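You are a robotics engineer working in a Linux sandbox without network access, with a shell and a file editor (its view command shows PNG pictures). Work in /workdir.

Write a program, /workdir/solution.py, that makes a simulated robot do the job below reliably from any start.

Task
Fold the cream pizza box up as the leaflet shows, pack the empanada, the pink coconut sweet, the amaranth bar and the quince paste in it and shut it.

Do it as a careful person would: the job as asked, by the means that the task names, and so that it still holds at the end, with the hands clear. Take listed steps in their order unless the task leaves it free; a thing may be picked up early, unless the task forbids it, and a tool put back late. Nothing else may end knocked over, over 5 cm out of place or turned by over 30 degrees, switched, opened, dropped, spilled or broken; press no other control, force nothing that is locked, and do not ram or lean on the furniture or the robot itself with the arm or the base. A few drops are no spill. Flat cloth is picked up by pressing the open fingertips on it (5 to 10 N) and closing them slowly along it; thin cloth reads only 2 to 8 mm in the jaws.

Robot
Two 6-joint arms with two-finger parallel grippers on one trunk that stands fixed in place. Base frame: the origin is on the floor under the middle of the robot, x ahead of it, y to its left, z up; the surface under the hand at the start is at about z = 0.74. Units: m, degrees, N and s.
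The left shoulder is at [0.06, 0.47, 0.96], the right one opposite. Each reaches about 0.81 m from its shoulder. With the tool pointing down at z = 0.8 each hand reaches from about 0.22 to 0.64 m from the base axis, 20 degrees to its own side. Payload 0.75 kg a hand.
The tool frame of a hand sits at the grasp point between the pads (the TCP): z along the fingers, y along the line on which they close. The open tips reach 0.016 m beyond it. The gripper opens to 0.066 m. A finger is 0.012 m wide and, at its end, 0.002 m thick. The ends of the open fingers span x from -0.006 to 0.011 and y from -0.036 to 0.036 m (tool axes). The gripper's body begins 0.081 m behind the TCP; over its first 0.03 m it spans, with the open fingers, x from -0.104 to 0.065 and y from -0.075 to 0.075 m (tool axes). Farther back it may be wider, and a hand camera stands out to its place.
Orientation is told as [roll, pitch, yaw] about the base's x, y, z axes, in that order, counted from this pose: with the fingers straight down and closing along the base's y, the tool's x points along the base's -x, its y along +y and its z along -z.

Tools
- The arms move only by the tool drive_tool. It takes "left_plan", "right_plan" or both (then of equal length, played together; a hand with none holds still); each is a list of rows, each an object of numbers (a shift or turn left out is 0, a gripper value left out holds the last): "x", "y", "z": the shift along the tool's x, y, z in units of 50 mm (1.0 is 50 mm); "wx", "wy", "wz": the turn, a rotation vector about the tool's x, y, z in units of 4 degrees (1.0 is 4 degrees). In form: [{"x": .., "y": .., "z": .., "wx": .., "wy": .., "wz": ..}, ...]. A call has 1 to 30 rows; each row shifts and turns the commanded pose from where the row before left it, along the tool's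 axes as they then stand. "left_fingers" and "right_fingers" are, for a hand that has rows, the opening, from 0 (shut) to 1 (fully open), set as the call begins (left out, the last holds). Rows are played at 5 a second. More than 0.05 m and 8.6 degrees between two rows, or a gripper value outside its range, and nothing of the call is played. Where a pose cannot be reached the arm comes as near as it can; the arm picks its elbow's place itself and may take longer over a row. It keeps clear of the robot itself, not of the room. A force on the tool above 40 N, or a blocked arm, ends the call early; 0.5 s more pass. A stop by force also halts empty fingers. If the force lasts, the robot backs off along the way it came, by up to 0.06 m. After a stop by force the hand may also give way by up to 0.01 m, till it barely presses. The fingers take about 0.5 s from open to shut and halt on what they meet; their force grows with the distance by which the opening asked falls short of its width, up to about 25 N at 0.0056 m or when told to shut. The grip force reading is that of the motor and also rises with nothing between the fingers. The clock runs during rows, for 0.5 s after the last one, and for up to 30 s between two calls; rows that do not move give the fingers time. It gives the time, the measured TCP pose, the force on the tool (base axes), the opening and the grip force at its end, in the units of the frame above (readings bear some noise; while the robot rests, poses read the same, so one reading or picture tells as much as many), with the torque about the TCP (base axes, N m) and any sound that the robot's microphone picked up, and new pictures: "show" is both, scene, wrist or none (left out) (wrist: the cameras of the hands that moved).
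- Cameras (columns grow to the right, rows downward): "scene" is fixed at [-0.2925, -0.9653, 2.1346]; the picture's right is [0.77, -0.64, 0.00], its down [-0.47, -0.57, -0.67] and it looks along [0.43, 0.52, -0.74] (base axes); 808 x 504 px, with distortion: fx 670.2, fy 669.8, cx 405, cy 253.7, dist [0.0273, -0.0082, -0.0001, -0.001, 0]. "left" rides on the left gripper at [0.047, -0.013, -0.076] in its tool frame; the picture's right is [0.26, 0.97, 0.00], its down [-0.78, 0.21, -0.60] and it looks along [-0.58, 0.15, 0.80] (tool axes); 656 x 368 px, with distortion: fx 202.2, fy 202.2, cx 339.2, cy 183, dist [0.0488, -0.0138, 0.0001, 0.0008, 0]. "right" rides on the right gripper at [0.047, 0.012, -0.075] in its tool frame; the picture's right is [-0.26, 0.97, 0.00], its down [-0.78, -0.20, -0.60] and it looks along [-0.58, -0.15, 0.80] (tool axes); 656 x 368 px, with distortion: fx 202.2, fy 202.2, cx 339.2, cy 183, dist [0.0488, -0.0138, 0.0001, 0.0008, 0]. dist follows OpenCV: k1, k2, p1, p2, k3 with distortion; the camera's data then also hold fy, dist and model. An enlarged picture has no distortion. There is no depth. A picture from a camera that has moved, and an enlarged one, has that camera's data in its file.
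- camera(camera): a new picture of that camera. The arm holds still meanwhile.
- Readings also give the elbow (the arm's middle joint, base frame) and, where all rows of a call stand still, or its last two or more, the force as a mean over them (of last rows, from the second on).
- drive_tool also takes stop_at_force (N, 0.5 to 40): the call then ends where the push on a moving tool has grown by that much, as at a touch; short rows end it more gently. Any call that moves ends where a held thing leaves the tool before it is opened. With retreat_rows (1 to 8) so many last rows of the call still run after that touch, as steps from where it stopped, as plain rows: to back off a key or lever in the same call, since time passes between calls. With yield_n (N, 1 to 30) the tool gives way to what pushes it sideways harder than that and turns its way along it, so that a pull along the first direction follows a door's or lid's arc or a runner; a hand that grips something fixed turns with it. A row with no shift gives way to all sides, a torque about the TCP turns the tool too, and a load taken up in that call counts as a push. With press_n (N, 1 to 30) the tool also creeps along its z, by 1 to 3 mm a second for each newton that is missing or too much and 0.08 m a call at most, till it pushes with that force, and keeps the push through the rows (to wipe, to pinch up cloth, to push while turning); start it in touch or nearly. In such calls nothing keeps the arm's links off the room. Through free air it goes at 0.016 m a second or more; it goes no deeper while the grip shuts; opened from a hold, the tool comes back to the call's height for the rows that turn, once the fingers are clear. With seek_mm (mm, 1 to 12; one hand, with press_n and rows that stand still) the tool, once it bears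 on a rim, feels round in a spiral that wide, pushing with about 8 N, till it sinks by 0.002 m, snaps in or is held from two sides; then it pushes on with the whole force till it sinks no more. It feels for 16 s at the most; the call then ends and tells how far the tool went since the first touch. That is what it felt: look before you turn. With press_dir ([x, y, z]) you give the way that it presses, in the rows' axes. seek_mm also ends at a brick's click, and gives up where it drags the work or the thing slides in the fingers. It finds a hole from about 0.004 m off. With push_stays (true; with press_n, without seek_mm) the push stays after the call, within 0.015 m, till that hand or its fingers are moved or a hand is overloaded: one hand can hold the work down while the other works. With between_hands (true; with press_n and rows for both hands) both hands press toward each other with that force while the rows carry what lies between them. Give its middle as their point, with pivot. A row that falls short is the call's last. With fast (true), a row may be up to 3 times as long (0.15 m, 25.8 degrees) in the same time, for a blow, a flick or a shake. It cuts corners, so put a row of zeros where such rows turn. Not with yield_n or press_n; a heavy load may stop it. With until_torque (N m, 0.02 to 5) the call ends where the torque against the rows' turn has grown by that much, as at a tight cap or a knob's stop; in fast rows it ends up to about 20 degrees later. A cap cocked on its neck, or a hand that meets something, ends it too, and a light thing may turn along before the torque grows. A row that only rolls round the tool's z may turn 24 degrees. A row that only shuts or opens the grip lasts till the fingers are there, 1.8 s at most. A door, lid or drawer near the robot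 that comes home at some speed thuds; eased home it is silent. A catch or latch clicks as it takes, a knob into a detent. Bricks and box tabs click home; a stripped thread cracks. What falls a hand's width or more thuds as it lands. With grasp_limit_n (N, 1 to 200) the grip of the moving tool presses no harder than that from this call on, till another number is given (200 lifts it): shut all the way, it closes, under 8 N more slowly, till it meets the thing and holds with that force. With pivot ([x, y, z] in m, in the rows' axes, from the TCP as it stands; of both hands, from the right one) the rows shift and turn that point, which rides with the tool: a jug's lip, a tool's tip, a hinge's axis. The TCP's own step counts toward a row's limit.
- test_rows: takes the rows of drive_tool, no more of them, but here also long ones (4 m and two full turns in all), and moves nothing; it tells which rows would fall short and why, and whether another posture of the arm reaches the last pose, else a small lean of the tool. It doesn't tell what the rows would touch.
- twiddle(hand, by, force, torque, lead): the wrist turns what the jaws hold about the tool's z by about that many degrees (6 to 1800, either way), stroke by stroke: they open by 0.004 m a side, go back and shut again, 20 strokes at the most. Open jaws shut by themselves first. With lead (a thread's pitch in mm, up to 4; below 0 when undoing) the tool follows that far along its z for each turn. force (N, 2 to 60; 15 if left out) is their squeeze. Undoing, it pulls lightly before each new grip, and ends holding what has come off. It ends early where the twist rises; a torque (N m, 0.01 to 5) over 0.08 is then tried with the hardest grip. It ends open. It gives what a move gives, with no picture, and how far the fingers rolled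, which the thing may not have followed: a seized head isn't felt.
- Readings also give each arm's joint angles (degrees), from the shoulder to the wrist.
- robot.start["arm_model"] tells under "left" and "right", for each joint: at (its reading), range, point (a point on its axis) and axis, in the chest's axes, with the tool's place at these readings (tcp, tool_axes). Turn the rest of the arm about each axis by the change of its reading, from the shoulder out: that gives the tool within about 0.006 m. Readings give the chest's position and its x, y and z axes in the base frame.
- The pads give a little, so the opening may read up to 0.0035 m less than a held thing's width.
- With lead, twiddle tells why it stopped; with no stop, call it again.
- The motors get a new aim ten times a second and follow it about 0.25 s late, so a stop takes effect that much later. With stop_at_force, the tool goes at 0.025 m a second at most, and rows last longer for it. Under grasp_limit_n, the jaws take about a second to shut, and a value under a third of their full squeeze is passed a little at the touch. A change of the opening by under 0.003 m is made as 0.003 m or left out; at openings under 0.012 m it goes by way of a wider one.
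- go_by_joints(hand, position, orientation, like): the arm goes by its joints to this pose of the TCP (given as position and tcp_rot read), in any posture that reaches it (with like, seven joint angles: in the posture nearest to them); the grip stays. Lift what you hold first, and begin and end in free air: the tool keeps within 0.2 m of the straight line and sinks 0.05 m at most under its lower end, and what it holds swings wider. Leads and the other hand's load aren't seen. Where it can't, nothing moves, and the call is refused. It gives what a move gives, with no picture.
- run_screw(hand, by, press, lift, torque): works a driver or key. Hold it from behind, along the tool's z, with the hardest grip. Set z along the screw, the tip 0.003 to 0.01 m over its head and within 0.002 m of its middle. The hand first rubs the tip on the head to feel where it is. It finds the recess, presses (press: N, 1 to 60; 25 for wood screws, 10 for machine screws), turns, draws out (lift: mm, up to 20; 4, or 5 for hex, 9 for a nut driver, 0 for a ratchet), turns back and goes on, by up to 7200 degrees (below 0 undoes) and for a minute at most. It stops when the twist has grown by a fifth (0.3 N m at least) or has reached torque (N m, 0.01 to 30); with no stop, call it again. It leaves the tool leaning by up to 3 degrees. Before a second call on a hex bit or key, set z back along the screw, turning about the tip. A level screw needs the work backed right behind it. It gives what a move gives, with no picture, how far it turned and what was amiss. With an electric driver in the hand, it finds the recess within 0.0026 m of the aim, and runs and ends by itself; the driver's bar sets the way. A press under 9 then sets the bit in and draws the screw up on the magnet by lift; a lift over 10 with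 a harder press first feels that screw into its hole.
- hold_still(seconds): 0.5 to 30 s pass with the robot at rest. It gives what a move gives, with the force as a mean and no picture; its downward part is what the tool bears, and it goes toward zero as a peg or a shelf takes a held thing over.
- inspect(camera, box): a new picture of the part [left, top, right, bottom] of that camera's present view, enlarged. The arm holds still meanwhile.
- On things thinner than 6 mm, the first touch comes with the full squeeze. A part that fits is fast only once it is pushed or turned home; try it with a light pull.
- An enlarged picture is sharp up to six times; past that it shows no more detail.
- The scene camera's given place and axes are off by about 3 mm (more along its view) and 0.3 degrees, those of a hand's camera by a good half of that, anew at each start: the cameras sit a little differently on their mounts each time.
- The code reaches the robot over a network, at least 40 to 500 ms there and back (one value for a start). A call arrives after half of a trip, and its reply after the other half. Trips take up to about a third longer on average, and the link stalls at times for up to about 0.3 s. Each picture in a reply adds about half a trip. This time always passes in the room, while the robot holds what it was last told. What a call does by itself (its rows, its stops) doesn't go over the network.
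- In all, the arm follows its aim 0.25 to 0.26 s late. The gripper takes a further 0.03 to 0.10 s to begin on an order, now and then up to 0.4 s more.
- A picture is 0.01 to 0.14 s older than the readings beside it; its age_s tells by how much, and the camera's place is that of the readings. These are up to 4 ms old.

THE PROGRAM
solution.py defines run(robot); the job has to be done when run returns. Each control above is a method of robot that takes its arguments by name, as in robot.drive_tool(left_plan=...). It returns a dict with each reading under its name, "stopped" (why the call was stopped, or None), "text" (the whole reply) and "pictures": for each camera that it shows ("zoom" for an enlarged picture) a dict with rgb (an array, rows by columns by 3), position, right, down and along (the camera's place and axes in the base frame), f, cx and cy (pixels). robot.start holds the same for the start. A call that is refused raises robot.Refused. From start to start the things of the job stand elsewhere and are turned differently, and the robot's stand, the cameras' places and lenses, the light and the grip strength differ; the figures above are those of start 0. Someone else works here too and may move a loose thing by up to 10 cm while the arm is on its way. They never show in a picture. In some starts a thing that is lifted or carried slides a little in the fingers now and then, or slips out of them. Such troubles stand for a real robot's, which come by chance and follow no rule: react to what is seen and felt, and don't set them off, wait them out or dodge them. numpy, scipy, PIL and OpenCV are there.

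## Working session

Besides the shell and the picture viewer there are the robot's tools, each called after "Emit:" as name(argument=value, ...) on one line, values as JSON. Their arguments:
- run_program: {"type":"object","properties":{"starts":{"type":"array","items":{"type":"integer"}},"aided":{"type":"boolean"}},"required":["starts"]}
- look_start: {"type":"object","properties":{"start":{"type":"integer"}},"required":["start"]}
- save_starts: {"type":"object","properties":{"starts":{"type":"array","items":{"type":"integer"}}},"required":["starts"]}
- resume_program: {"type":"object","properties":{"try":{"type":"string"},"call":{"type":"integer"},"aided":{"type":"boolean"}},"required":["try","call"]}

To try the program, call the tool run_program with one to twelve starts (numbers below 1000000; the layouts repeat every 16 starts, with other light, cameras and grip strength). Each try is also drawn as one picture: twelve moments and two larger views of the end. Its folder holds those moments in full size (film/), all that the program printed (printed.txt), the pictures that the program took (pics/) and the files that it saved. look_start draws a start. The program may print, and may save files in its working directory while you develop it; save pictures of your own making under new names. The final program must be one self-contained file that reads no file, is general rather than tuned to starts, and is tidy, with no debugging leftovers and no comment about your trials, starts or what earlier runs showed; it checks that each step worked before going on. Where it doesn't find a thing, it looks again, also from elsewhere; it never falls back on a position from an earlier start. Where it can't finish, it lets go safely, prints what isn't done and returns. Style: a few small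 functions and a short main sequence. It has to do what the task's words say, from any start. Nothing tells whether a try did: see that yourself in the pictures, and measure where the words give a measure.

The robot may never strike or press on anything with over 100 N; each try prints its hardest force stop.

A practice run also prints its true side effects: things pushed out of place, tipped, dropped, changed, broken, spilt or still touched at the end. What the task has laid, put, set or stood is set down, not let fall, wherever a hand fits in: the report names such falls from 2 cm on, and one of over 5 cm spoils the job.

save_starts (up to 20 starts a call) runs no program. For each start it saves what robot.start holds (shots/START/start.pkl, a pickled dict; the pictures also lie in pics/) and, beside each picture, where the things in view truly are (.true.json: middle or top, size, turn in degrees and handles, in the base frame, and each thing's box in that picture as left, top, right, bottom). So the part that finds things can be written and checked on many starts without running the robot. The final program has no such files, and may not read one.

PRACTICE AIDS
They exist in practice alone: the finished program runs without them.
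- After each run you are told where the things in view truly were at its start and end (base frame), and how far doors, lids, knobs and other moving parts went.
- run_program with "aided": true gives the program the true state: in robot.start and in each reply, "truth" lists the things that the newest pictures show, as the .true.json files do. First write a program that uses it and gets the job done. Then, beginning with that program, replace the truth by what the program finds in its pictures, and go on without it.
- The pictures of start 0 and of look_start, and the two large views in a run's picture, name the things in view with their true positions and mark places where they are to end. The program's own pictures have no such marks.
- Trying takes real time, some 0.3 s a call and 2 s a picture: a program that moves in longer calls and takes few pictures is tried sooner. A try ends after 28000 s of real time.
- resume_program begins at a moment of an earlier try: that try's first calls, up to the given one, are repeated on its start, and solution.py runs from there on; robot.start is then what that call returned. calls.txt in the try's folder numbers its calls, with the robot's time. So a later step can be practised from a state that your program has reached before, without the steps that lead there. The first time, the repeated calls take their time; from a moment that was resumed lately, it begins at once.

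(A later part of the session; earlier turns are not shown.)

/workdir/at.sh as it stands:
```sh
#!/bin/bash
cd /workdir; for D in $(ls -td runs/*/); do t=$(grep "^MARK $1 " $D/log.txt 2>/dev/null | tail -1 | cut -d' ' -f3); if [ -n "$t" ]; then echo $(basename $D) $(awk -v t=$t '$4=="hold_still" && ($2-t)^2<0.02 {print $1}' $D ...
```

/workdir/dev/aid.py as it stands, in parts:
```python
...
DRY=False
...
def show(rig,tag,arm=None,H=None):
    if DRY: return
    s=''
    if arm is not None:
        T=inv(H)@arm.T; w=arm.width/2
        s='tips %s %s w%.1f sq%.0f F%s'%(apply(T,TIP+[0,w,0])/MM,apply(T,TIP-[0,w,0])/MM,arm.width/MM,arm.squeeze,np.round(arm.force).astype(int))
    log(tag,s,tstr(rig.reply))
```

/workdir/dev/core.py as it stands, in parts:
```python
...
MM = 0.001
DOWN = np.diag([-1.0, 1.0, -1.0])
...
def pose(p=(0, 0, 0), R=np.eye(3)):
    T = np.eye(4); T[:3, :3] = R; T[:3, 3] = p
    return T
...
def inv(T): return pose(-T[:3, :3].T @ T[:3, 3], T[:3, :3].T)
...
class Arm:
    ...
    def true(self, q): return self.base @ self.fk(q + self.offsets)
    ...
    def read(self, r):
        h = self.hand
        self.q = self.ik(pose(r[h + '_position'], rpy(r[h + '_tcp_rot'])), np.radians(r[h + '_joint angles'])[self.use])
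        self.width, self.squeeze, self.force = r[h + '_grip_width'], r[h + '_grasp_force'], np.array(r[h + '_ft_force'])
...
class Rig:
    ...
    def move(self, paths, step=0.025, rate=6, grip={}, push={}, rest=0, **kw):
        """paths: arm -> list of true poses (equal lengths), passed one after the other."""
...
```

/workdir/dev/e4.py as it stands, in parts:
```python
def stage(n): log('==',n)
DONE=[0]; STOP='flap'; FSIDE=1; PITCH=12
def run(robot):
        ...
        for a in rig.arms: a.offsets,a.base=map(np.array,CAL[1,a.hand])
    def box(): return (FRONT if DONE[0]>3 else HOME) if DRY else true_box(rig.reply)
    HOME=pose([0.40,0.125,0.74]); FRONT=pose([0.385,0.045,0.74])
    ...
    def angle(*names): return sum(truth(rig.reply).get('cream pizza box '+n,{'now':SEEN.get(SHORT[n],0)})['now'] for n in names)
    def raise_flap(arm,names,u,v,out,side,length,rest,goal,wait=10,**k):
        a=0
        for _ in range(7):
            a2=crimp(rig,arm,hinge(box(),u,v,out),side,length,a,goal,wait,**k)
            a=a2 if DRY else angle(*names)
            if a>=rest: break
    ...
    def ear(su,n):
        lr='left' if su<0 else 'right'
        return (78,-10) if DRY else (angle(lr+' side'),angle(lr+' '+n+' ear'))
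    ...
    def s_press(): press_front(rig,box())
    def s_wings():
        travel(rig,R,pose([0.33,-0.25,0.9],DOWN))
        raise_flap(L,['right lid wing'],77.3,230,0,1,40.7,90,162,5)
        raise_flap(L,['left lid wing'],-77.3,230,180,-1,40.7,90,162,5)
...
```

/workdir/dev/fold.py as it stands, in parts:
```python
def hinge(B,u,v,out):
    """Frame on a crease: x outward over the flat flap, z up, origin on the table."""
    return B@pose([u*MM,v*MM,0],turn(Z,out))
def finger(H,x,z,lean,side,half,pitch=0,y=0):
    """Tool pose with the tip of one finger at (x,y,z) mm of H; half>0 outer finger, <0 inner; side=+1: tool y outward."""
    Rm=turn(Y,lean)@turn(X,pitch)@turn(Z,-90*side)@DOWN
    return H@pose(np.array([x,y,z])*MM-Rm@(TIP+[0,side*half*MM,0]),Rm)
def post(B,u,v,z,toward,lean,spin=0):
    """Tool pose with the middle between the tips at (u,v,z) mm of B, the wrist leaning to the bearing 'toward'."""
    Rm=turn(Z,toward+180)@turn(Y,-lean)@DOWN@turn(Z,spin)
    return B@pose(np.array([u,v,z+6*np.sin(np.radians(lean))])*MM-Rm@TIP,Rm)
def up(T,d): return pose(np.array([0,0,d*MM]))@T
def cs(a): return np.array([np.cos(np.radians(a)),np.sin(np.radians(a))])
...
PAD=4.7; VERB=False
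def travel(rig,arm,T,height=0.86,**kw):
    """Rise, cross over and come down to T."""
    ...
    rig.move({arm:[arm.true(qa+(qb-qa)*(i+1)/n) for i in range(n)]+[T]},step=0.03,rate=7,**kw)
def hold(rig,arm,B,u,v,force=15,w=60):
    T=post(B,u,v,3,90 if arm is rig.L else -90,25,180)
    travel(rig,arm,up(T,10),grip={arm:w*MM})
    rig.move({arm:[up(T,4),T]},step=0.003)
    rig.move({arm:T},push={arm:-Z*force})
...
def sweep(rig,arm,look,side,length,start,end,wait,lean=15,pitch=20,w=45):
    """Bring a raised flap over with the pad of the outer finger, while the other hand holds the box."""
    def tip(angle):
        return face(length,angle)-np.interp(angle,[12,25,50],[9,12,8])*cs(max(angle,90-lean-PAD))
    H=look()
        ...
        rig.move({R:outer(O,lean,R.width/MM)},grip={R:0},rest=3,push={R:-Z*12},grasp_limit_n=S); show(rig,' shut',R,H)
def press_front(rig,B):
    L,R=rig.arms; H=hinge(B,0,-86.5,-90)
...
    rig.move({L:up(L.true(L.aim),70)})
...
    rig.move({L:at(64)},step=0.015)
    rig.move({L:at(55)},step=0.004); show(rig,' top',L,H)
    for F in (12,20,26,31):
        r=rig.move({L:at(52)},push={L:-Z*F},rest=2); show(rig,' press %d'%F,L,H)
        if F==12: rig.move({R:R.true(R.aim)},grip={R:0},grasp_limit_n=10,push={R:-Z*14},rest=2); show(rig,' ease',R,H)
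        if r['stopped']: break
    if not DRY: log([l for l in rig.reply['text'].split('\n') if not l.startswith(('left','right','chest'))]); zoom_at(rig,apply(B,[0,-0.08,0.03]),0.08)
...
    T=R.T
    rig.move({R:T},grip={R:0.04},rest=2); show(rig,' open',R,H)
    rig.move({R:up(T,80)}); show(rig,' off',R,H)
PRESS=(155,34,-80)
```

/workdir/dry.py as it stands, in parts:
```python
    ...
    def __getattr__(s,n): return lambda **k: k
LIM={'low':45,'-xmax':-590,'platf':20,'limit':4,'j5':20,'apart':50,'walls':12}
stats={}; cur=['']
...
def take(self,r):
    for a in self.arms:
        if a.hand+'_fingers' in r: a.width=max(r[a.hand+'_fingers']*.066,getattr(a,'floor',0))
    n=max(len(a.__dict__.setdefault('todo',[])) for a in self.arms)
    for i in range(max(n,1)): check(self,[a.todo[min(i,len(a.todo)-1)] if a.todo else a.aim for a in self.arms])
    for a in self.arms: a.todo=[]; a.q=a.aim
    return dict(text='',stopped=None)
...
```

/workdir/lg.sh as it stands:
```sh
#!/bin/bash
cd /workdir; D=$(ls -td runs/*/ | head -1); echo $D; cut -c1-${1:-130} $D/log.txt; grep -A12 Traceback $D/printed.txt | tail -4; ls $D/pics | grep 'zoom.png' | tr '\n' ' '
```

```bash
cd /workdir && ./lg.sh 170
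```

```text
runs/048_start1/
== press
 top tips [ -5.1 -67.9  57.1] [ -5.1 -67.9  57.1] w0.0 sq0 F[ 0 -1  4] box(391,49,741|1 t0) WT60 IW120 
 press 12 tips [ -5.1 -68.3  55.5] [ -5.1 -68.3  55.5] w0.0 sq0 F[ 0  1 12] box(391,49,741|1 t0) 
 ease tips [-6.3 55.5 21.4] [ 2.8 55.4 22.1] w9.2 sq10 F[ 5  3 17] box(391,49,741|1 t0) 
 press 20 tips [ -5.5 -68.7  55.1] [ -5.5 -68.7  55.1] w0.0 sq0 F[ 1  1 15] box(391,49,741|1 t0) WT63 IW116 
 press 26 tips [ -5.9 -68.9  54.4] [ -5.9 -68.9  54.4] w0.0 sq0 F[  7 -12  21] box(391,49,741|1 t0) WT69 IW111 
 press 31 tips [ -6.2 -69.   53.6] [ -6.2 -69.   53.6] w0.0 sq0 F[ 4 -8 23] box(391,49,741|1 t0) WT75 IW105 
['time: 453.2']
 up tips [-106.   -72.5   83.1] [-106.   -72.5   83.1] w0.0 sq0 F[  5 -13  -6] box(392,50,741|0 t0) FL90 FR90 WT77 IW103 
 open tips [-21.8  53.2  16.8] [18.5 52.7 19.7] w40.4 sq0 F[17 20 -5] box(394,37,744|-1 t1) FW86 WT45 IW94 
 off tips [-22.2  53.7 101.3] [ 17.5  53.5 104. ] w39.8 sq0 F[-2 -2 -7] box(402,32,806|3 t18) WT40 IW99 
MARK press 461.0 box(402,32,807|3 t18) SL88 SR88 BL63 BR67 FW86 WT40 IW99 BW1 LID0 WL0 
== wings
 crimp from 0 to 36 anchor 20 h 0
  to 36 roll 21 w 58.0 tips [27.   3.8 23.9] [-27.3   3.4   3.6] w58.0 sq11 F[ 13 -10  16] box(385,-22,742|-5 t0) FW54 WT37 IW81 WR36 
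  off  box(384,-24,742|-5 t0) WR14 
 crimp from 13 to 81 anchor 21 h 8
  to 81 roll 43 w 46.7 tips [ 4.3  4.6 29.3] [-23.3   4.    4.3] w37.2 sq7 F[-2  3 19] box(377,-25,742|-1 t0) WR60 
  off  box(376,-27,742|-2 t0) WR31 
 crimp from 30 to 110 anchor 25 h 18
STOPPED stopped in row 3 (left hand): the held thing left the tool; the commanded pose is now the 
  to 110 roll 43 w 33.1 tips [-5.5  2.9 22.7] [-24.7   2.6   4.6] w26.4 sq0 F[ 4  1 12] box(372,-25,742|0 t0) WR103 
  off  box(370,-26,742|0 t0) WR59 
 crimp from 58 to 106 anchor 30 h 13
  to 106 roll 43 w 40.0 tips [-7.5  0.9 25.5] [-31.2   0.6   4. ] w32.0 sq0 F[ 3 -2 14] box(369,-25,742|0 t0) WR114 
  off  box(367,-25,742|0 t0) WR62 
 crimp from 61 to 107 anchor 31 h 13
  to 107 roll 43 w 40.1 tips [-7.2  2.3 25.5] [-30.8   2.    4.2] w31.8 sq0 F[ 6 -3 12] box(366,-23,742|1 t0) WR111 
  off  box(364,-25,742|1 t0) WR64 
 crimp from 64 to 108 anchor 32 h 12
  to 108 roll 43 w 40.3 tips [-8.6  1.8 25.5] [-32.1   1.7   4. ] w31.8 sq0 F[ 4 -2 13] box(364,-24,742|1 t0) WR118 
  off  box(362,-25,742|1 t0) FW52 WR68 
 crimp from 68 to 110 anchor 34 h 12
  to 110 roll 43 w 40.4 tips [-9.4  1.6 25.4] [-32.2   1.4   4.4] w31.0 sq0 F[ 3 -1 15] box(362,-23,742|1 t0) WR117 
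  off  box(360,-25,742|1 t0) WR69 
 crimp from 0 to 36 anchor 20 h 0
  to 36 roll 21 w 58.0 tips [-21.4  -0.2   3.3] [33.5 -0.3 24.3] w58.8 sq10 F[-12   8  22] box(360,-25,742|1 t0) WL37 
  off  box(360,-25,742|1 t0) WL13 
 crimp from 13 to 81 anchor 21 h 7
  to 81 roll 43 w 46.9 tips [-20.5   0.5   4.6] [12.2  0.  35.3] w44.8 sq10 F[-17  10  27] box(360,-25,742|1 t0) WL83 
  off  box(361,-25,742|1 t0) WL43 
 crimp from 43 to 111 anchor 27 h 18
  to 111 roll 41 w 33.9 tips [-25.3   0.2   4.6] [-5.8  0.3 21.7] w26.0 sq0 F[-13   8  18] box(360,-25,742|1 t0) WL120 
  off  box(364,-25,742|1 t0) WL66 
 crimp from 66 to 110 anchor 33 h 12
  to 110 roll 43 w 39.8 tips [-31.2  -0.4   4.4] [-9.4 -0.4 24.7] w29.8 sq0 F[-15   8  19] box(363,-25,742|1 t0) WL124 
  off  box(367,-27,742|0 t0) WL71 
 crimp from 71 to 111 anchor 35 h 11
  to 111 roll 43 w 40.7 tips [-30.   -1.1   4.3] [-8.3 -1.  24.7] w29.8 sq0 F[-18   8  20] box(367,-27,742|0 t0) WL121 
  off  box(372,-28,742|0 t0) WL72 
 crimp from 72 to 112 anchor 36 h 11
  to 112 roll 43 w 40.4 tips [-33.3  -1.    4. ] [-12.   -0.9  24.3] w29.4 sq0 F[-16   9  20] box(372,-29,742|0 t0) WL126 
  off  box(376,-30,742|0 t0) WL72 
 crimp from 72 to 112 anchor 36 h 11
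  to 112 roll 43 w 40.4 tips [-32.2   1.2   4.3] [-10.7   1.2  24.6] w29.6 sq0 F[-18   8  18] box(375,-30,742|0 t0) WL123 
  off  box(380,-31,742|0 t0) WL72 
MARK wings 744.9 box(380,-31,742|0 t0) FL85 BL62 BR67 FW52 WT37 IW81 BW0 LID0 WL72 WR69 LF0 
== flap
 crimp from 0 to 36 anchor 20 h 0
  to 36 roll 21 w 58.0 tips [33.  -1.3 24.1] [-20.7  -1.3   3.9] w57.4 sq10 F[-8 12 22] box(380,-30,742|0 t0) LF35 
  off  box(380,-31,742|0 t0) FR85 LF12 
 crimp from 12 to 80 anchor 21 h 7
  to 80 roll 43 w 47.2 tips [12.1  0.4 35.2] [-21.4   0.1   4.3] w45.6 sq10 F[-11  15  27] box(380,-31,742|0 t0) LF80 
  off  box(380,-32,742|0 t0) LF41 
 crimp from 41 to 111 anchor 27 h 18
  to 111 roll 40 w 33.3 tips [-7.3 -0.2 20.8] [-27.1  -0.1   4.3] w25.8 sq0 F[-9 13 18] box(380,-31,742|0 t0) LF120 
  off  box(381,-34,742|0 t0) LF66 
 crimp from 66 to 110 anchor 34 h 11
  to 110 roll 43 w 39.9 tips [-9.8 -0.3 23.8] [-30.9  -0.2   4.1] w28.8 sq0 F[-11  14  19] box(381,-33,742|0 t0) LF121 
  off  box(382,-37,742|0 t0) LF68 
 crimp from 67 to 111 anchor 34 h 11
  to 111 roll 43 w 39.4 tips [-11.9  -0.6  24.1] [-32.8  -0.6   4.4] w28.8 sq0 F[-8 10 18] box(382,-36,742|0 t0) LF124 
  off  box(383,-40,742|0 t0) LF70 
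 crimp from 69 to 111 anchor 35 h 11
  to 111 roll 43 w 40.1 tips [-10.7  -0.8  23.8] [-31.6  -0.7   4.3] w28.6 sq0 F[-12  15  18] box(384,-39,742|0 t0) LF122 
  off  box(385,-45,742|0 t0) LF70 
 crimp from 70 to 112 anchor 35 h 11
  to 112 roll 43 w 39.9 tips [-12.4  -0.8  23.8] [-33.5  -0.7   4.2] w28.8 sq0 F[-10  13  15] box(385,-44,742|0 t0) LF125 
  off  box(386,-49,742|0 t0) LF70 
MARK flap 882.1 box(386,-49,742|0 t0) FL85 BR67 FW51 WT37 IW81 BW0 LID0 WL72 WR69 LF70 
256_zoom.png 260_zoom.png 457_zoom.png 552_zoom.png 
```

```bash
cd /workdir && grep -l "to 16[0-9]" runs/*/log.txt; f=$(grep -l "to 16[0-9] roll" runs/*/log.txt | tail -1); echo $f; grep -E "crimp from|off " $f | cut -c1-110 | head -24; d=$(dirname $f); sed -n '/^def crimp/,/log(. crimp/p' $d/solution.py
```

```text
runs/021_start1/log.txt
runs/021_start1/log.txt
 crimp from 0 to 66 anchor 20 h 0
  off tips [34.4 -0.2 75.7] [-25.8  -0.3  49.6] w65.6 sq0 F[-2  1 -9] box(408,113,742|1 t0) 
 crimp from 15 to 83 anchor 21 h 9
  off tips [31.2  0.3 79.7] [-30.    0.3  56.9] w65.4 sq0 F[-2  1 -9] box(396,113,742|3 t0) WR33 
 crimp from 32 to 110 anchor 26 h 19
  off tips [21.5  0.8 85.9] [-36.2   0.8  66.8] w60.8 sq0 F[-2  2 -8] box(392,114,742|3 t0) WR62 
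 crimp from 62 to 110 anchor 33 h 17
  off tips [17.9  1.1 87.6] [-44.4   0.7  65.7] w66.0 sq0 F[-1  1 -9] box(391,115,742|4 t0) WR67 
 crimp from 67 to 161 anchor 34 h 15
  off tips [-2.1  0.7 92.1] [-50.4   1.1  61.6] w57.2 sq0 F[-2  2 -7] box(384,113,742|5 t0) WR96 
 crimp from 0 to 56 anchor 11 h 0
  off tips [-18.6   2.8  58. ] [42.2  2.4 83.8] w66.0 sq0 F[-3  2 -7] box(396,114,742|5 t0) 
 crimp from 22 to 80 anchor 15 h 16
  off tips [-27.4   3.   74.8] [35.6  2.7 94. ] w65.8 sq0 F[-2  2 -7] box(418,116,741|5 t0) 
 crimp from 22 to 80 anchor 15 h 17
  off tips [-27.9   3.2  74.9] [35.3  3.1 94. ] w66.0 sq0 F[-2  2 -7] box(440,117,742|5 t0) SL30 
 crimp from 29 to 89 anchor 17 h 21
  off tips [-29.9   3.8  80.1] [32.8  3.5 97.3] w65.0 sq0 F[-2  1 -7] box(464,119,742|5 t0) SL33 
 crimp from 32 to 96 anchor 18 h 24
  off tips [-32.9   4.4  83.9] [ 28.3   4.2 101.1] w63.6 sq0 F[-2  0 -7] box(489,122,742|5 t0) SL38 
def crimp(rig,arm,H,side,length,start,goal,wait,reach=61,most=44,N=22,S=10):
    """One hand folds a flap: the inner finger holds the card down, the outer one brings the flap over."""
    edge=face(length,start)
    roll0=np.interp(start,[0,6,35,60,80],[-2.4,-2,0,15,28])
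    anchor=min((reach-(edge[1]-3)*np.sin(np.radians(roll0)))/np.cos(np.radians(roll0))-edge[0],45)
    A=np.array([-anchor,3.0])
    h=max((edge-A)@cs(roll0+90),0)
    def jaw(angle):
        d=face(length,angle)-A
        roll=np.degrees(np.arctan2(d[1],d[0])-np.arcsin(min(h/np.linalg.norm(d),1)))
        if angle>90+roll-PAD:
            d=face(length-h,angle)-A; roll=np.degrees(np.arctan2(d[1],d[0]))
        P=np.array([face(r,angle)-A for r in np.linspace(5,length,80)]); t=P@cs(roll+90)
        return roll,(P@cs(roll)-t*np.tan(np.radians(PAD)))[t>=min(-0.01,t.max())].max()
    end=start
    while end<min(goal,110 if h>length-24 else 180) and jaw(end+2)[0]<most: end+=2
    log(' crimp from %d to %d anchor %d h %d'%(start,end,anchor,h))
```

```bash
cd /workdir && python3 - <<'E'
s=open('dev/fold.py').read()
a=s.index("def press_front"); 
s=s[:a]+'''def press_front(rig,B):
    L,R=rig.arms; H=hinge(B,0,-86.5,-90)
    at=lambda z: post(B,-66,-82,z-2,*PRESS)
    rig.move({L:up(L.true(L.aim),70)})
    travel(rig,L,post(B,-70,20,75,*PRESS),height=0.83,grip={L:0})
    rig.move({L:at(64)},step=0.015)
    rig.move({L:at(55)},step=0.004); show(rig,' top',L,H)
    for F in (12,22,28,33,37,41,45):
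        r=rig.move({L:at(52)},push={L:-Z*F},rest=2); show(rig,' press %d'%F,L,H)
        if r['stopped'] or 'click' in r['text']: break
        if F in(12,33): r=rig.move({R:R.true(R.aim)},grip={R:0},grasp_limit_n=10 if F<30 else 16,push={R:-Z*(14 if F<30 else 24)},rest=2); show(rig,' ease',R,H)
        if r['stopped'] or 'click' in r['text']: break
    assert DRY or 'click' in r['text']
    rig.move({L:[at(60),post(B,-70,-40,64,*PRESS),post(B,-70,20,80,*PRESS)]},step=0.012); show(rig,' up',L,H)
    rig.move({R:R.true(R.aim)},grip={R:0},grasp_limit_n=200,push={R:-Z*8})
PRESS=(155,34,-80)
def pinch_ear(rig,B,su,ear,end=155,r=36,wait=4):
    """Straddle a side wall and squeeze its back ear against it."""
    L=rig.L
    def at(angle,w,back=0,z=8):
        c,s=cs(angle)
        return post(B,su*(81.5-r*s+1.5*c+w/2),83.2+r*c+1.5*s+6+back,z,90,20,180)
    travel(rig,L,at(ear,46,22,62),height=0.83,grip={L:0.046},grasp_limit_n=8)
    rig.move({L:[at(ear,46,14,30),at(ear,46,9)]},step=0.012)
    rig.move({L:[at(a,46) for a in np.linspace(ear,115,7)]},step=0.01); show(rig,' pushed',L,B)
    for a in (128,142,end):
        c,s=cs(a); w=1.5+r*s-1.5*c
        rig.move({L:at(a,w)},step=0.004,grip={L:(w-2)*MM},rest=1); show(rig,' pinch %d'%a,L,B)
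    rig.take(rig.robot.hold_still(seconds=wait))
    rig.move({L:[at(a,46) for a in np.linspace(end-15,75,6)]+[at(75,46,10,65)]},step=0.012,grip={L:0.046}); show(rig,' off',L,B)
def let_go(rig,arm,w=40):
    T=arm.T
    rig.move({arm:T},grip={arm:w*MM},rest=2); rig.move({arm:up(T,80)})
def grab_side(rig,B,v=-40):
    R=rig.R; at=lambda z: post(B,-81.5,v-(z-30)*0.6,z,-90,33,180)
    travel(rig,R,at(75),grip={R:0.036},grasp_limit_n=200)
    rig.move({R:at(28)},step=0.012)
    rig.move({R:at(28)},grip={R:0},rest=3); rig.move({R:at(28)},push={R:-Z*12}); show(rig,' grabbed',R,B)
def lid_point(wall,lid,r,out=1.5):
    return np.array([86.7,1.5])+48.9*cs(wall)+r*cs(wall+lid)+out*cs(wall+lid-90)
def lift_lid(rig,B,u=-10):
    L=rig.L
    at=lambda p,lean: post(B,u,p[0]+6*np.cos(np.radians(lean)),p[1]+12*np.sin(np.radians(lean))-6*np.sin(np.radians(lean)),90,lean,LSPIN)
    at=lambda p,lean: post(B,u,p[0]+2,p[1]-6*np.sin(np.radians(lean))+2,90,lean,LSPIN)
    travel(rig,L,at((335,30),45),grip={L:0})
    rig.move({L:[at((312,1),45),at((297,1),45)]},step=0.006); show(rig,' behind',L,B)
    for part in np.array_split(np.arange(2,91,2),9):
        rig.move({L:[at(lid_point(a,0,np.interp(a,[0,10,30,90],[160,156,146,138])),np.interp(a,[40,90],[45,35])) for a in part]},step=0.015); show(rig,' wall %d'%part[-1],L,B)
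    for part in np.array_split(np.arange(3,61,3),5):
        rig.move({L:[at(lid_point(90,a,138),np.interp(a,[0,40],[35,25])) for a in part]},step=0.015); show(rig,' lid %d'%part[-1],L,B)
LSPIN=90
'''
s=s.replace("""    anchor=min((reach-(edge[1]-3)*np.sin(np.radians(roll0)))/np.cos(np.radians(roll0))-edge[0],45)
    A=np.array([-anchor,3.0])
    h=max((edge-A)@cs(roll0+90),0)
""","""    while True:
        anchor=min((reach-(edge[1]-3)*np.sin(np.radians(roll0)))/np.cos(np.radians(roll0))-edge[0],45)
        A=np.array([-anchor,3.0])
        h=max((edge-A)@cs(roll0+90),0)
        if start<55 or h>15: break
        roll0-=0.5
""")
open('dev/fold.py','w').write(s)
s=open('dev/e4.py').read()
a=s.index("    def s_wings"); b=s.index("    names=")
s=s[:a]+'''    def s_tuck():
        for su in (-1,1): pinch_ear(rig,box(),su,64 if DRY else ear(su,'back')[1])
        let_go(rig,R); travel(rig,R,pose([0.33,-0.25,0.9],DOWN))
    def s_wings():
        raise_flap(L,['right lid wing'],77.3,230,0,1,40.7,56,110,5)
        raise_flap(L,['left lid wing'],-77.3,230,180,-1,40.7,56,110,5)
    def s_flap(): raise_flap(L,['lid flap'],0,299,90,FSIDE,40.2,56,110,5)
    def s_flap2(): raise_flap(L,['lid flap'],0,299,90,FSIDE,40.2,90,166,5,a=66 if DRY else angle('lid flap'))
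    def s_lid():
        grab_side(rig,box()); lift_lid(rig,box())
    stages=[s_place,s_lift,s_sides,s_back,s_pre,s_ears,s_curl,s_roll,s_press,s_tuck,s_wings,s_flap,s_flap2,s_lid]
'''+s[b:]
s=s.replace("wait=10,**k):\n        a=0\n","wait=10,a=0,**k):\n").replace("STOP='flap'","STOP='lid'")
open('dev/e4.py','w').write(s)
E
./mk.sh core.py aid.py cal.py fold.py e4.py && sed -i "s/'apart':50/'apart':40/" dry.py && python3 dry.py 2>&1 | tail -8 | cut -c1-420
```

```text
15:19:15
curl       
roll       hh apart=27 lock_front:350<s_roll:444 L[ 66 -35 -72] R[ 18  76 -85]
press      l platf=18 press_front:359<s_press:445; hh apart=29 press_front:354<s_press:445 L[ 66 -35 -72] R[ 18  76 -97]
tuck       hh apart=32 pinch_ear:378<s_tuck:447 L[ 66   9 -72] R[ -9  76 -97]
wings      l low=30 crimp:261<raise_flap:420; l j5=17 crimp:261<raise_flap:420
flap       l low=30 crimp:261<raise_flap:420
flap2      l low=25 crimp:267<raise_flap:420
lid        l low=13 lift_lid:396<s_lid:455; l limit=1 travel:226<lift_lid:395 q[ -12   14  126   53   62 -174]; hh apart=24 lift_lid:400<s_lid:455 L[-14  15 -14] R[ 66  34 -82]
```

```bash
cd /workdir && python3 - <<'E'
s=open('dev/fold.py').read()
a=s.index("def lift_lid"); 
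s=s[:a]+'''def lift_lid(rig,B,u=0):
    L=rig.L; H=hinge(B,u,0,90)
    at=lambda p,lean: finger(H,*p,lean,1,33)
    travel(rig,L,at((325,45),35),grip={L:0.066})
    rig.move({L:[at((310,1),35),at((298,1),35)]},step=0.006); show(rig,' behind',L,B)
    for part in np.array_split(np.arange(2,91,2),9):
        rig.move({L:[at(lid_point(a,0,np.interp(a,[0,6,25,90],[162,154,146,142])),np.interp(a,[40,90],[35,25])) for a in part]},step=0.015); show(rig,' wall %d'%part[-1],L,B)
    for part in np.array_split(np.arange(3,61,3),5):
        rig.move({L:[at(lid_point(90,a,142),25) for a in part]},step=0.015); show(rig,' lid %d'%part[-1],L,B)
'''
open('dev/fold.py','w').write(s)
E
sed -i "s/STOP='lid'/STOP='flap2'/" dev/e4.py; ./mk.sh core.py aid.py cal.py fold.py e4.py && python3 dry.py 2>&1 | tail -2 | cut -c1-420
```

```text
15:19:51
flap2      l low=25 crimp:267<raise_flap:418
lid        hh apart=18 lift_lid:399<s_lid:453 L[  9 -33  16] R[ 18  76 -97]
```

Emit:
resume_program(try="044_start1", call=198, aided=true)

```text
start 1: the program crashed; ended at 600 s after 94 calls; force stops 0; side effects: none; picture: runs/049_start1/film.png
truly, at the start (base frame, m): cream pizza box middle [0.428, 0.063, 0.741], turned 1.0 degrees; empanada middle [0.444, -0.359, 0.759], turned -163.0 degrees; cream pizza box inside top [0.428, 0.065, 0.743], turned 1.0 degrees; pink coconut sweet middle [0.413, -0.279, 0.759], turned 107.0 degrees; amaranth bar middle [0.512, -0.249, 0.758], turned -167.0 degrees; quince paste middle [0.542, -0.328, 0.758], turned -159.0 degrees; cream pizza box left side middle [0.322, 0.062, 0.741], turned to 0.0 degrees (shut 90.0, open 0.0); sweets board middle [0.478, -0.303, 0.744], turned 107.0 degrees; cream pizza box left front ear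 middle [0.323, -0.05, 0.741], turned to -0.0 degrees (shut 90.0, open 0.0); cream pizza box front wall middle [0.429, -0.048, 0.741], turned to -0.0 degrees (shut 90.0, open 0.0); cream pizza box wall top middle [0.429, -0.076, 0.741], turned to -0.0 degrees (shut 90.0, open 0.0); cream pizza box left back ear middle [0.321, 0.173, 0.741], turned to 0.0 degrees (shut 90.0, open 0.0); cream pizza box back wall middle [0.427, 0.175, 0.741], turned to -0.0 degrees (shut 90.0, open 0.0); cream pizza box inner wall middle [0.43, -0.103, 0.741], turned to 0.0 degrees (shut 90.0, open 0.0); cream pizza box right side middle [0.534, 0.065, 0.741], turned to 0.0 degrees (shut 90.0, open 0.0); cream pizza box right front ear middle [0.535, -0.048, 0.741], turned to -0.0 degrees (shut 90.0, open 0.0)
truly, at the end (base frame, m): cream pizza box middle [0.364, 0.043, 0.742], turned 9.0 degrees; empanada middle [0.444, -0.359, 0.759], turned -163.0 degrees; cream pizza box inside top [0.364, 0.045, 0.743], turned 9.0 degrees; pink coconut sweet middle [0.413, -0.279, 0.759], turned 107.0 degrees; amaranth bar middle [0.512, -0.249, 0.758], turned -167.0 degrees; quince paste middle [0.542, -0.328, 0.758], turned -159.0 degrees; cream pizza box left lid wing middle [0.235, 0.246, 0.742], turned to 0.0 degrees (shut 90.0, open 0.0); cream pizza box lid middle [0.33, 0.258, 0.741], turned to 0.0 degrees (shut 90.0, open 0.0); cream pizza box lid flap middle [0.315, 0.358, 0.742], turned to 0.1 degrees (shut 90.0, open 0.0); cream pizza box left back ear middle [0.297, 0.116, 0.767], turned to 90.6 degrees (shut 90.0, open 0.0); cream pizza box back wall middle [0.347, 0.153, 0.742], turned to -0.0 degrees (shut 90.0, open 0.0); cream pizza box right lid wing middle [0.414, 0.274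, 0.759], turned to 65.8 degrees (shut 90.0, open 0.0); cream pizza box right back ear middle [0.405, 0.132, 0.767], turned to 92.2 degrees (shut 90.0, open 0.0); sweets board middle [0.478, -0.303, 0.744], turned 107.0 degrees; cream pizza box left side middle [0.283, 0.03, 0.766], turned to 88.8 degrees (shut 90.0, open 0.0); cream pizza box wall top middle [0.377, -0.04, 0.791], turned to 77.6 degrees (shut 90.0, open 0.0)
truly, parts that move: cream pizza box left side turns from 90 (shut) to 0 (open) degrees: 0 at the start, 0 to 88.8 on the way, 88.8 at the end; cream pizza box left front ear turns from 90 (shut) to 0 (open) degrees: -0 at the start, -0 to 89.6 on the way, 89.6 at the end; cream pizza box front wall turns from 90 (shut) to 0 (open) degrees: -0 at the start, -0 to 90.6 on the way, 89.6 at the end; cream pizza box wall top turns from 90 (shut) to 0 (open) degrees: -0 at the start, -0 to 79.6 on the way, 77.6 at the end; cream pizza box left back ear turns from 90 (shut) to 0 (open) degrees: 0 at the start, 0 to 155 on the way, 90.6 at the end; cream pizza box back wall turns from 90 (shut) to 0 (open) degrees: -0 at the start, -0.1 to -0 on the way, -0 at the end; cream pizza box inner wall turns from 90 (shut) to 0 (open) degrees: 0 at the start, 0 to 121.7 on the way, 101.3 at the end; cream pizza box right side turns from 90 (shut) to 0 (open) degrees: 0 at the start, 0 to 88.8 on the way, 88.8 at the end
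Traceback (most recent call last):
  File "solution.py", line 457, in run
    DONE[0]=names.index(n); stage(n); s()
                                      ~^^
  File "solution.py", line 449, in s_wings
    raise_flap(L,['left lid wing'],-77.3,230,180,-1,40.7,56,110,5)
    ~~~~~~~~~~^^^^^^^^^^^^^^^^^^^^^^^^^^^^^^^^^^^^^^^^^^^^^^^^^^^^
  File "solution.py", line 418, in raise_flap
    a2=crimp(rig,arm,hinge(box(),u,v,out),side,length,a,goal,wait,**k)
  File "solution.py", line 254, in crimp
    travel(rig,arm,at(roll0,66,edge[1]+10),height=0.83,grip={arm:0.066},grasp_limit_n=S)
    ~~~~~~^^^^^^^^^^^^^^^^^^^^^^^^^^^^^^^^^^^^^^^^^^^^^^^^^^^^^^^^^^^^^^^^^^^^^^^^^^^^^^
  File "solution.py", line 226, in travel
    rig.move({arm:[arm.true(qa+(qb-qa)*(i+1)/n) for i in range(n)]+[T]},step=0.03,rate=7,**kw)
    ~~~~~~~~^^^^^^^^^^^^^^^^^^^^^^^^^^^^^^^^^^^^^^^^^^^^^^^^^^^^^^^^^^^^^^^^^^^^^^^^^^^^^^^^^^
  File "solution.py", line 148, in move
    if 'short' in r['text']: raise RuntimeError([l[:400] for l in r['text'].split('\n') if 'short' in l])
                             ^^^^^^^^^^^^^^^^^^^^^^^^^^^^^^^^^^^^^^^^^^^^^^^^^^^^^^^^^^^^^^^^^^^^^^^^^^^^
RuntimeError: ["left hand out of reach, approached as far as the arm can: row 8 (row 8: the arm would meet the robot's body; short by 0.008 m and 0.0 degrees)"]
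```

```bash
cd /workdir && ./lg.sh 150 | grep -v "^  to"
```

```text
runs/049_start1/
== press
 top tips [ -4.7 -67.6  57.8] [ -4.7 -67.6  57.8] w0.0 sq0 F[ 2 -4  5] box(391,49,741|1 t0) WT60 IW120 
 press 12 tips [ -5.2 -68.1  55.4] [ -5.2 -68.1  55.4] w0.0 sq0 F[ 0  2 12] box(391,49,741|1 t0) 
 ease tips [-6.3 55.3 21.3] [ 2.9 55.2 21.9] w9.2 sq10 F[-3 -6 16] box(391,49,741|1 t0) 
 press 22 tips [ -5.6 -68.5  54.6] [ -5.6 -68.5  54.6] w0.0 sq0 F[ 3 -8 20] box(391,49,741|1 t0) WT69 IW111 
 press 28 tips [ -6.3 -68.5  53.7] [ -6.3 -68.5  53.7] w0.0 sq0 F[  7 -13  22] box(391,49,741|1 t0) WT74 IW106 
SOUND ['heard: click, click']
 press 33 tips [ -6.7 -68.6  53.3] [ -6.7 -68.6  53.3] w0.0 sq0 F[  8 -15  26] box(391,49,741|1 t0) WT79 IW101 
 up tips [-107.2  -72.3   82.9] [-107.2  -72.3   82.9] w0.0 sq0 F[  4 -13  -5] box(392,51,741|0 t0) 
MARK press 458.4 box(392,51,741|0 t0) SL89 SR89 FR90 BL63 BR67 FW90 WT80 IW101 BW0 WL0 
== tuck
 pushed tips [-94.4  76.6  10.1] [-48.4  76.6  10.1] w46.0 sq0 F[-7  9  3] box(391,51,741|0 t0) BL111 
 pinch 128 tips [-84.3  69.3  10.9] [-53.7  69.2  10.9] w30.6 sq0 F[-7  8  4] box(391,51,741|0 t0) BL125 
 pinch 142 tips [-83.9  64.9   9.8] [-60.7  64.7   9.7] w23.2 sq1 F[-7 10  5] box(392,51,741|0 t0) BL140 
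 pinch 155 tips [-83.6  59.6   8.8] [-67.   59.5   8.8] w16.6 sq1 F[-10  12   4] box(392,51,741|0 t0) BL155 
 off tips [-94.4 110.3  66.5] [-48.6 110.2  66.4] w45.8 sq0 F[ 5 -6 -7] box(392,51,741|0 t0) BL91 
 pushed tips [47.3 76.1  9.6] [93.1 75.9  9.6] w45.8 sq0 F[-13   8   3] box(392,51,741|0 t0) BR112 
 pinch 128 tips [53.3 69.   9.6] [82.1 68.9  9.6] w28.8 sq1 F[-11   8   3] box(392,50,741|0 t0) BR127 
 pinch 142 tips [59.5 65.4 10. ] [80.7 65.3  9.9] w21.2 sq1 F[-13  11   3] box(391,50,741|1 t0) BR142 
 pinch 155 tips [64.4 59.7  9.3] [80.2 59.6  9.3] w15.8 sq0 F[-14  11   4] box(390,50,741|1 t0) BR156 
 off tips [ 46.3 110.8  66.8] [ 92.1 110.7  67.1] w45.8 sq0 F[11 -7 -4] box(390,50,741|1 t0) BR92 
MARK tuck 504.5 box(390,50,742|1 t0) SL89 SR89 FR90 BL91 BR92 WT78 BW0 LID0 WL0 WR0 
== wings
 crimp from 0 to 36 anchor 20 h 0
  off  box(388,49,742|2 t0) WR13 
 crimp from 13 to 81 anchor 21 h 7
  off  box(379,46,742|5 t0) WR30 
 crimp from 29 to 107 anchor 24 h 17
  off  box(368,43,742|8 t0) WR42 
 crimp from 41 to 111 anchor 27 h 18
  off  box(364,43,742|9 t0) WR66 
 crimp from 0 to 36 anchor 20 h 0
    raise_flap(L,['left lid wing'],-77.3,230,180,-1,40.7,56,110,5)
    ~~~~~~~~~~^^^^^^^^^^^^^^^^^^^^^^^^^^^^^^^^^^^^^^^^^^^^^^^^^^^^
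  File "solution.py", line 418, in raise_flap
    a2=crimp(rig,arm,hinge(box(),u,v,out),side,length,a,goal,wait,**k)
258_zoom.png 284_zoom.png 
```

```bash
cd /workdir && ./lg.sh 150 | sed -n '/== wings/,/raise_flap/p'; sed -n '/== wings/,/== flap/p' runs/048_start1/log.txt | head -12 | cut -c1-150
```

```text
== wings
 crimp from 0 to 36 anchor 20 h 0
  to 36 roll 21 w 58.0 tips [28.1  2.8 24. ] [-25.7   2.3   3.5] w57.6 sq11 F[14 -8 17] box(389,51,742|2 t0) WR36 
  off  box(388,49,742|2 t0) WR13 
 crimp from 13 to 81 anchor 21 h 7
  to 81 roll 43 w 46.8 tips [ 4.7  3.4 29.7] [-22.9   3.1   4.7] w37.2 sq4 F[ 0  3 20] box(379,48,742|5 t0) WR58 
  off  box(379,46,742|5 t0) WR30 
 crimp from 29 to 107 anchor 24 h 17
  to 107 roll 43 w 34.8 tips [-0.8  3.3 26.7] [-23.8   2.6   5.1] w31.6 sq9 F[ 6  1 16] box(371,45,742|9 t0) FL90 WR76 
  off  box(368,43,742|8 t0) WR42 
 crimp from 41 to 111 anchor 27 h 18
  to 111 roll 41 w 33.3 tips [-6.9  2.  21.2] [-26.6   1.8   4.2] w26.0 sq0 F[ 6 -1 13] box(367,44,742|9 t0) WR114 
  off  box(364,43,742|9 t0) WR66 
 crimp from 0 to 36 anchor 20 h 0
    raise_flap(L,['left lid wing'],-77.3,230,180,-1,40.7,56,110,5)
== wings
 crimp from 0 to 36 anchor 20 h 0
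  to 36 roll 21 w 58.0 tips [27.   3.8 23.9] [-27.3   3.4   3.6] w58.0 sq11 F[ 13 -10  16] box(385,-22,742|-5 t0) FW54 WT37 IW81 WR36 
  off  box(384,-24,742|-5 t0) WR14 
 crimp from 13 to 81 anchor 21 h 8
  to 81 roll 43 w 46.7 tips [ 4.3  4.6 29.3] [-23.3   4.    4.3] w37.2 sq7 F[-2  3 19] box(377,-25,742|-1 t0) WR60 
  off  box(376,-27,742|-2 t0) WR31 
 crimp from 30 to 110 anchor 25 h 18
STOPPED stopped in row 3 (left hand): the held thing left the tool; the commanded pose is now the 
  to 110 roll 43 w 33.1 tips [-5.5  2.9 22.7] [-24.7   2.6   4.6] w26.4 sq0 F[ 4  1 12] box(372,-25,742|0 t0) WR103 
  off  box(370,-26,742|0 t0) WR59 
 crimp from 58 to 106 anchor 30 h 13
```

```bash
cd /workdir
python3 - <<'E'
s=open('dev/fold.py').read()
s=s.replace("def hold(rig,arm,B,u,v,force=15,w=60):\n    T=post(B,u,v,3,90 if arm is rig.L else -90,25,180)","def hold(rig,arm,B,u,v,force=15,w=60,lean=25):\n    T=post(B,u,v,3,90 if arm is rig.L else -90,lean,180)")
s=s.replace("end=155,r=36","end=150,r=36")
s=s.replace("[9,12,8])*cs(max(angle,90-lean-PAD))","[9,12,8])*cs(max(angle,90-lean-PAD))")
open('dev/fold.py','w').write(s)
s=open('dev/e4.py').read()
a=s.index("    def s_tuck"); b=s.index("    def s_lid")
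s=s[:a]+'''    def s_tuck():
        for su in (-1,1): pinch_ear(rig,box(),su,64 if DRY else ear(su,'back')[1])
        travel(rig,L,post(box(),0,220,100,90,10,180))
        rig.move({R:LIDPOS@inv(box())@R.T},step=0.01,rate=2,push={R:-Z*3})
        let_go(rig,R); travel(rig,R,pose([0.33,-0.25,0.9],DOWN))
    def s_wings():
        raise_flap(L,['right lid wing'],77.3,240,0,1,40.7,10,60,most=40)
        raise_flap(L,['lid flap'],0,299,90,FSIDE,40.2,10,60,most=40)
        raise_flap(L,['left lid wing'],-77.3,240,180,-1,40.7,10,60,most=40)
        travel(rig,L,post(box(),0,300,100,90,10,180))
        hold(rig,R,box(),0,146,22,lean=33)
    def s_flap():
        sweep(rig,L,lambda: hinge(box(),-77.3,258,180),-1,40.7,13 if DRY else angle('left lid wing'),WING,5,lean=8,pitch=15)
        sweep(rig,L,lambda: hinge(box(),77.3,258,0),1,40.7,13 if DRY else angle('right lid wing'),WING,5,pitch=-15)
        sweep(rig,L,lambda: hinge(box(),0,299,90),1,40.2,13 if DRY else angle('lid flap'),FLAP,10,pitch=0)
        travel(rig,L,post(box(),0,300,100,90,10,180))
'''+s[b:]
s=s.replace("s_flap,s_flap2,","s_flap,").replace("STOP='flap2'","STOP='lid'; WING=125; FLAP=168; LIDPOS=pose([0.40,-0.045,0.74])").replace("(FRONT if DONE[0]>3 else HOME)","(LIDPOS if DONE[0]>9 else FRONT if DONE[0]>3 else HOME)")
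open('dev/e4.py','w').write(s)
E
./mk.sh core.py aid.py cal.py fold.py e4.py && python3 dry.py 2>&1 | tail -4 | cut -c1-420; ./at.sh press
```

```text
15:25:10
tuck       hh apart=34 pinch_ear:378<s_tuck:445 L[ 66   9 -72] R[ -9  76 -97]
wings      r low=41 hold:230<s_wings:454
flap       l j5=11 sweep:282<s_flap:456; r low=41 travel:222<sweep:281
lid        hh apart=18 lift_lid:399<s_lid:461 L[  9 -33  16] R[ 18  76 -97]
049_start1 212
```

```bash
cd /workdir && sed -i "s/WING,5,lean=8,pitch=15/WING,5,lean=8,pitch=4/; s/grab_side(rig,box()); lift_lid(rig,box())/grab_side(rig,box(),-45); lift_lid(rig,box(),25)/" dev/e4.py && ./mk.sh core.py aid.py cal.py fold.py e4.py && python3 dry.py 2>&1 | tail -3 | cut -c1-420
```

```text
15:25:29
    if gap(a.true(q), T)[0] > 1e-3: raise RuntimeError(f'{a.hand} out of reach {T[:3,3]*1000} {np.degrees(q)}')
                                    ^^^^^^^^^^^^^^^^^^^^^^^^^^^^^^^^^^^^^^^^^^^^^^^^^^^^^^^^^^^^^^^^^^^^^^^^^^^
RuntimeError: left out of reach [428.  -80.8 920.3] [50.9 64.4 12.7 17.8 82.6 53.1]
```

Emit:
resume_program(try="049_start1", call=212, aided=true)

```text
start 1: the program crashed; ended at 713 s after 118 calls; force stops 0; side effects: sweet box left side is still touched; picture: runs/050_start1/film.png
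truly, at the start (base frame, m): cream pizza box middle [0.428, 0.063, 0.741], turned 1.0 degrees; empanada middle [0.444, -0.359, 0.759], turned -163.0 degrees; cream pizza box inside top [0.428, 0.065, 0.743], turned 1.0 degrees; pink coconut sweet middle [0.413, -0.279, 0.759], turned 107.0 degrees; amaranth bar middle [0.512, -0.249, 0.758], turned -167.0 degrees; quince paste middle [0.542, -0.328, 0.758], turned -159.0 degrees; cream pizza box left side middle [0.322, 0.062, 0.741], turned to 0.0 degrees (shut 90.0, open 0.0); sweets board middle [0.478, -0.303, 0.744], turned 107.0 degrees; cream pizza box left front ear middle [0.323, -0.05, 0.741], turned to -0.0 degrees (shut 90.0, open 0.0); cream pizza box front wall middle [0.429, -0.048, 0.741], turned to -0.0 degrees (shut 90.0, open 0.0); cream pizza box wall top middle [0.429, -0.076, 0.741], turned to -0.0 degrees (shut 90.0, open 0.0); cream pizza box left back ear middle [0.321, 0.173, 0.741], turned to 0.0 degrees (shut 90.0, open 0.0); cream pizza box back wall middle [0.427, 0.175, 0.741], turned to -0.0 degrees (shut 90.0, open 0.0); cream pizza box inner wall middle [0.43, -0.103, 0.741], turned to 0.0 degrees (shut 90.0, open 0.0); cream pizza box right side middle [0.534, 0.065, 0.741], turned to 0.0 degrees (shut 90.0, open 0.0); cream pizza box right front ear middle [0.535, -0.048, 0.741], turned to -0.0 degrees (shut 90.0, open 0.0)
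truly, at the end (base frame, m): cream pizza box middle [0.399, -0.045, 0.741], turned 2.0 degrees; cream pizza box inside top [0.399, -0.043, 0.743], turned 2.0 degrees; pink coconut sweet middle [0.413, -0.279, 0.759], turned 107.0 degrees; amaranth bar middle [0.512, -0.249, 0.758], turned -167.0 degrees; quince paste middle [0.542, -0.328, 0.758], turned -159.0 degrees; cream pizza box left front ear middle [0.35, -0.131, 0.766], turned to 89.6 degrees (shut 90.0, open 0.0); cream pizza box left side middle [0.317, -0.048, 0.766], turned to 89.3 degrees (shut 90.0, open 0.0); cream pizza box inner wall middle [0.402, -0.125, 0.768], turned to 101.6 degrees (shut 90.0, open 0.0); cream pizza box wall top middle [0.402, -0.128, 0.791], turned to 77.3 degrees (shut 90.0, open 0.0); cream pizza box front wall middle [0.402, -0.132, 0.766], turned to 89.6 degrees (shut 90.0, open 0.0); cream pizza box left back ear middle [0.341, 0.037, 0.766], turned to 88.4 degrees (shut 90.0, open 0.0); cream pizza box right front ear middle [0.455, -0.126, 0.767], turned to 89.6 degrees (shut 90.0, open 0.0); cream pizza box right side middle [0.481, -0.042, 0.766], turned to 88.8 degrees (shut 90.0, open 0.0); cream pizza box back wall middle [0.394, 0.066, 0.741], turned to -0.0 degrees (shut 90.0, open 0.0); cream pizza box right back ear middle [0.45, 0.041, 0.767], turned to 88.8 degrees (shut 90.0, open 0.0); sweets board middle [0.478, -0.303, 0.744], turned 107.0 degrees
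truly, parts that move: cream pizza box left side turns from 90 (shut) to 0 (open) degrees: 0 at the start, 0 to 89.3 on the way, 89.3 at the end; cream pizza box left front ear turns from 90 (shut) to 0 (open) degrees: -0 at the start, -0 to 89.6 on the way, 89.6 at the end; cream pizza box front wall turns from 90 (shut) to 0 (open) degrees: -0 at the start, -0 to 90.6 on the way, 89.6 at the end; cream pizza box wall top turns from 90 (shut) to 0 (open) degrees: -0 at the start, -0 to 79.6 on the way, 77.3 at the end; cream pizza box left back ear turns from 90 (shut) to 0 (open) degrees: 0 at the start, 0 to 150.5 on the way, 88.4 at the end; cream pizza box back wall turns from 90 (shut) to 0 (open) degrees: -0 at the start, -0.2 to -0 on the way, -0 at the end; cream pizza box inner wall turns from 90 (shut) to 0 (open) degrees: 0 at the start, 0 to 121.7 on the way, 101.6 at the end; cream pizza box right side turns from 90 (shut) to 0 (open) degrees: 0 at the start, 0 to 88.8 on the way, 88.8 at the end
Traceback (most recent call last):
  File "solution.py", line 465, in run
    DONE[0]=names.index(n); stage(n); s()
                                      ~^^
  File "solution.py", line 461, in s_lid
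    grab_side(rig,box(),-45); lift_lid(rig,box(),25)
                              ~~~~~~~~^^^^^^^^^^^^^^
  File "solution.py", line 399, in lift_lid
    rig.move({L:[at(lid_point(90,a,142),25) for a in part]},step=0.015); show(rig,' lid %d'%part[-1],L,B)
    ~~~~~~~~^^^^^^^^^^^^^^^^^^^^^^^^^^^^^^^^^^^^^^^^^^^^^^^^^^^^^^^^^^^
  File "solution.py", line 132, in move
    if gap(a.true(q), T)[0] > 1e-3: raise RuntimeError(f'{a.hand} out of reach {T[:3,3]*1000} {np.degrees(q)}')
                                    ^^^^^^^^^^^^^^^^^^^^^^^^^^^^^^^^^^^^^^^^^^^^^^^^^^^^^^^^^^^^^^^^^^^^^^^^^^^
RuntimeError: left out of reach [427.7 -88.4 909.4] [51.8 69.8  1.7 16.1 89.4 59.1]
```

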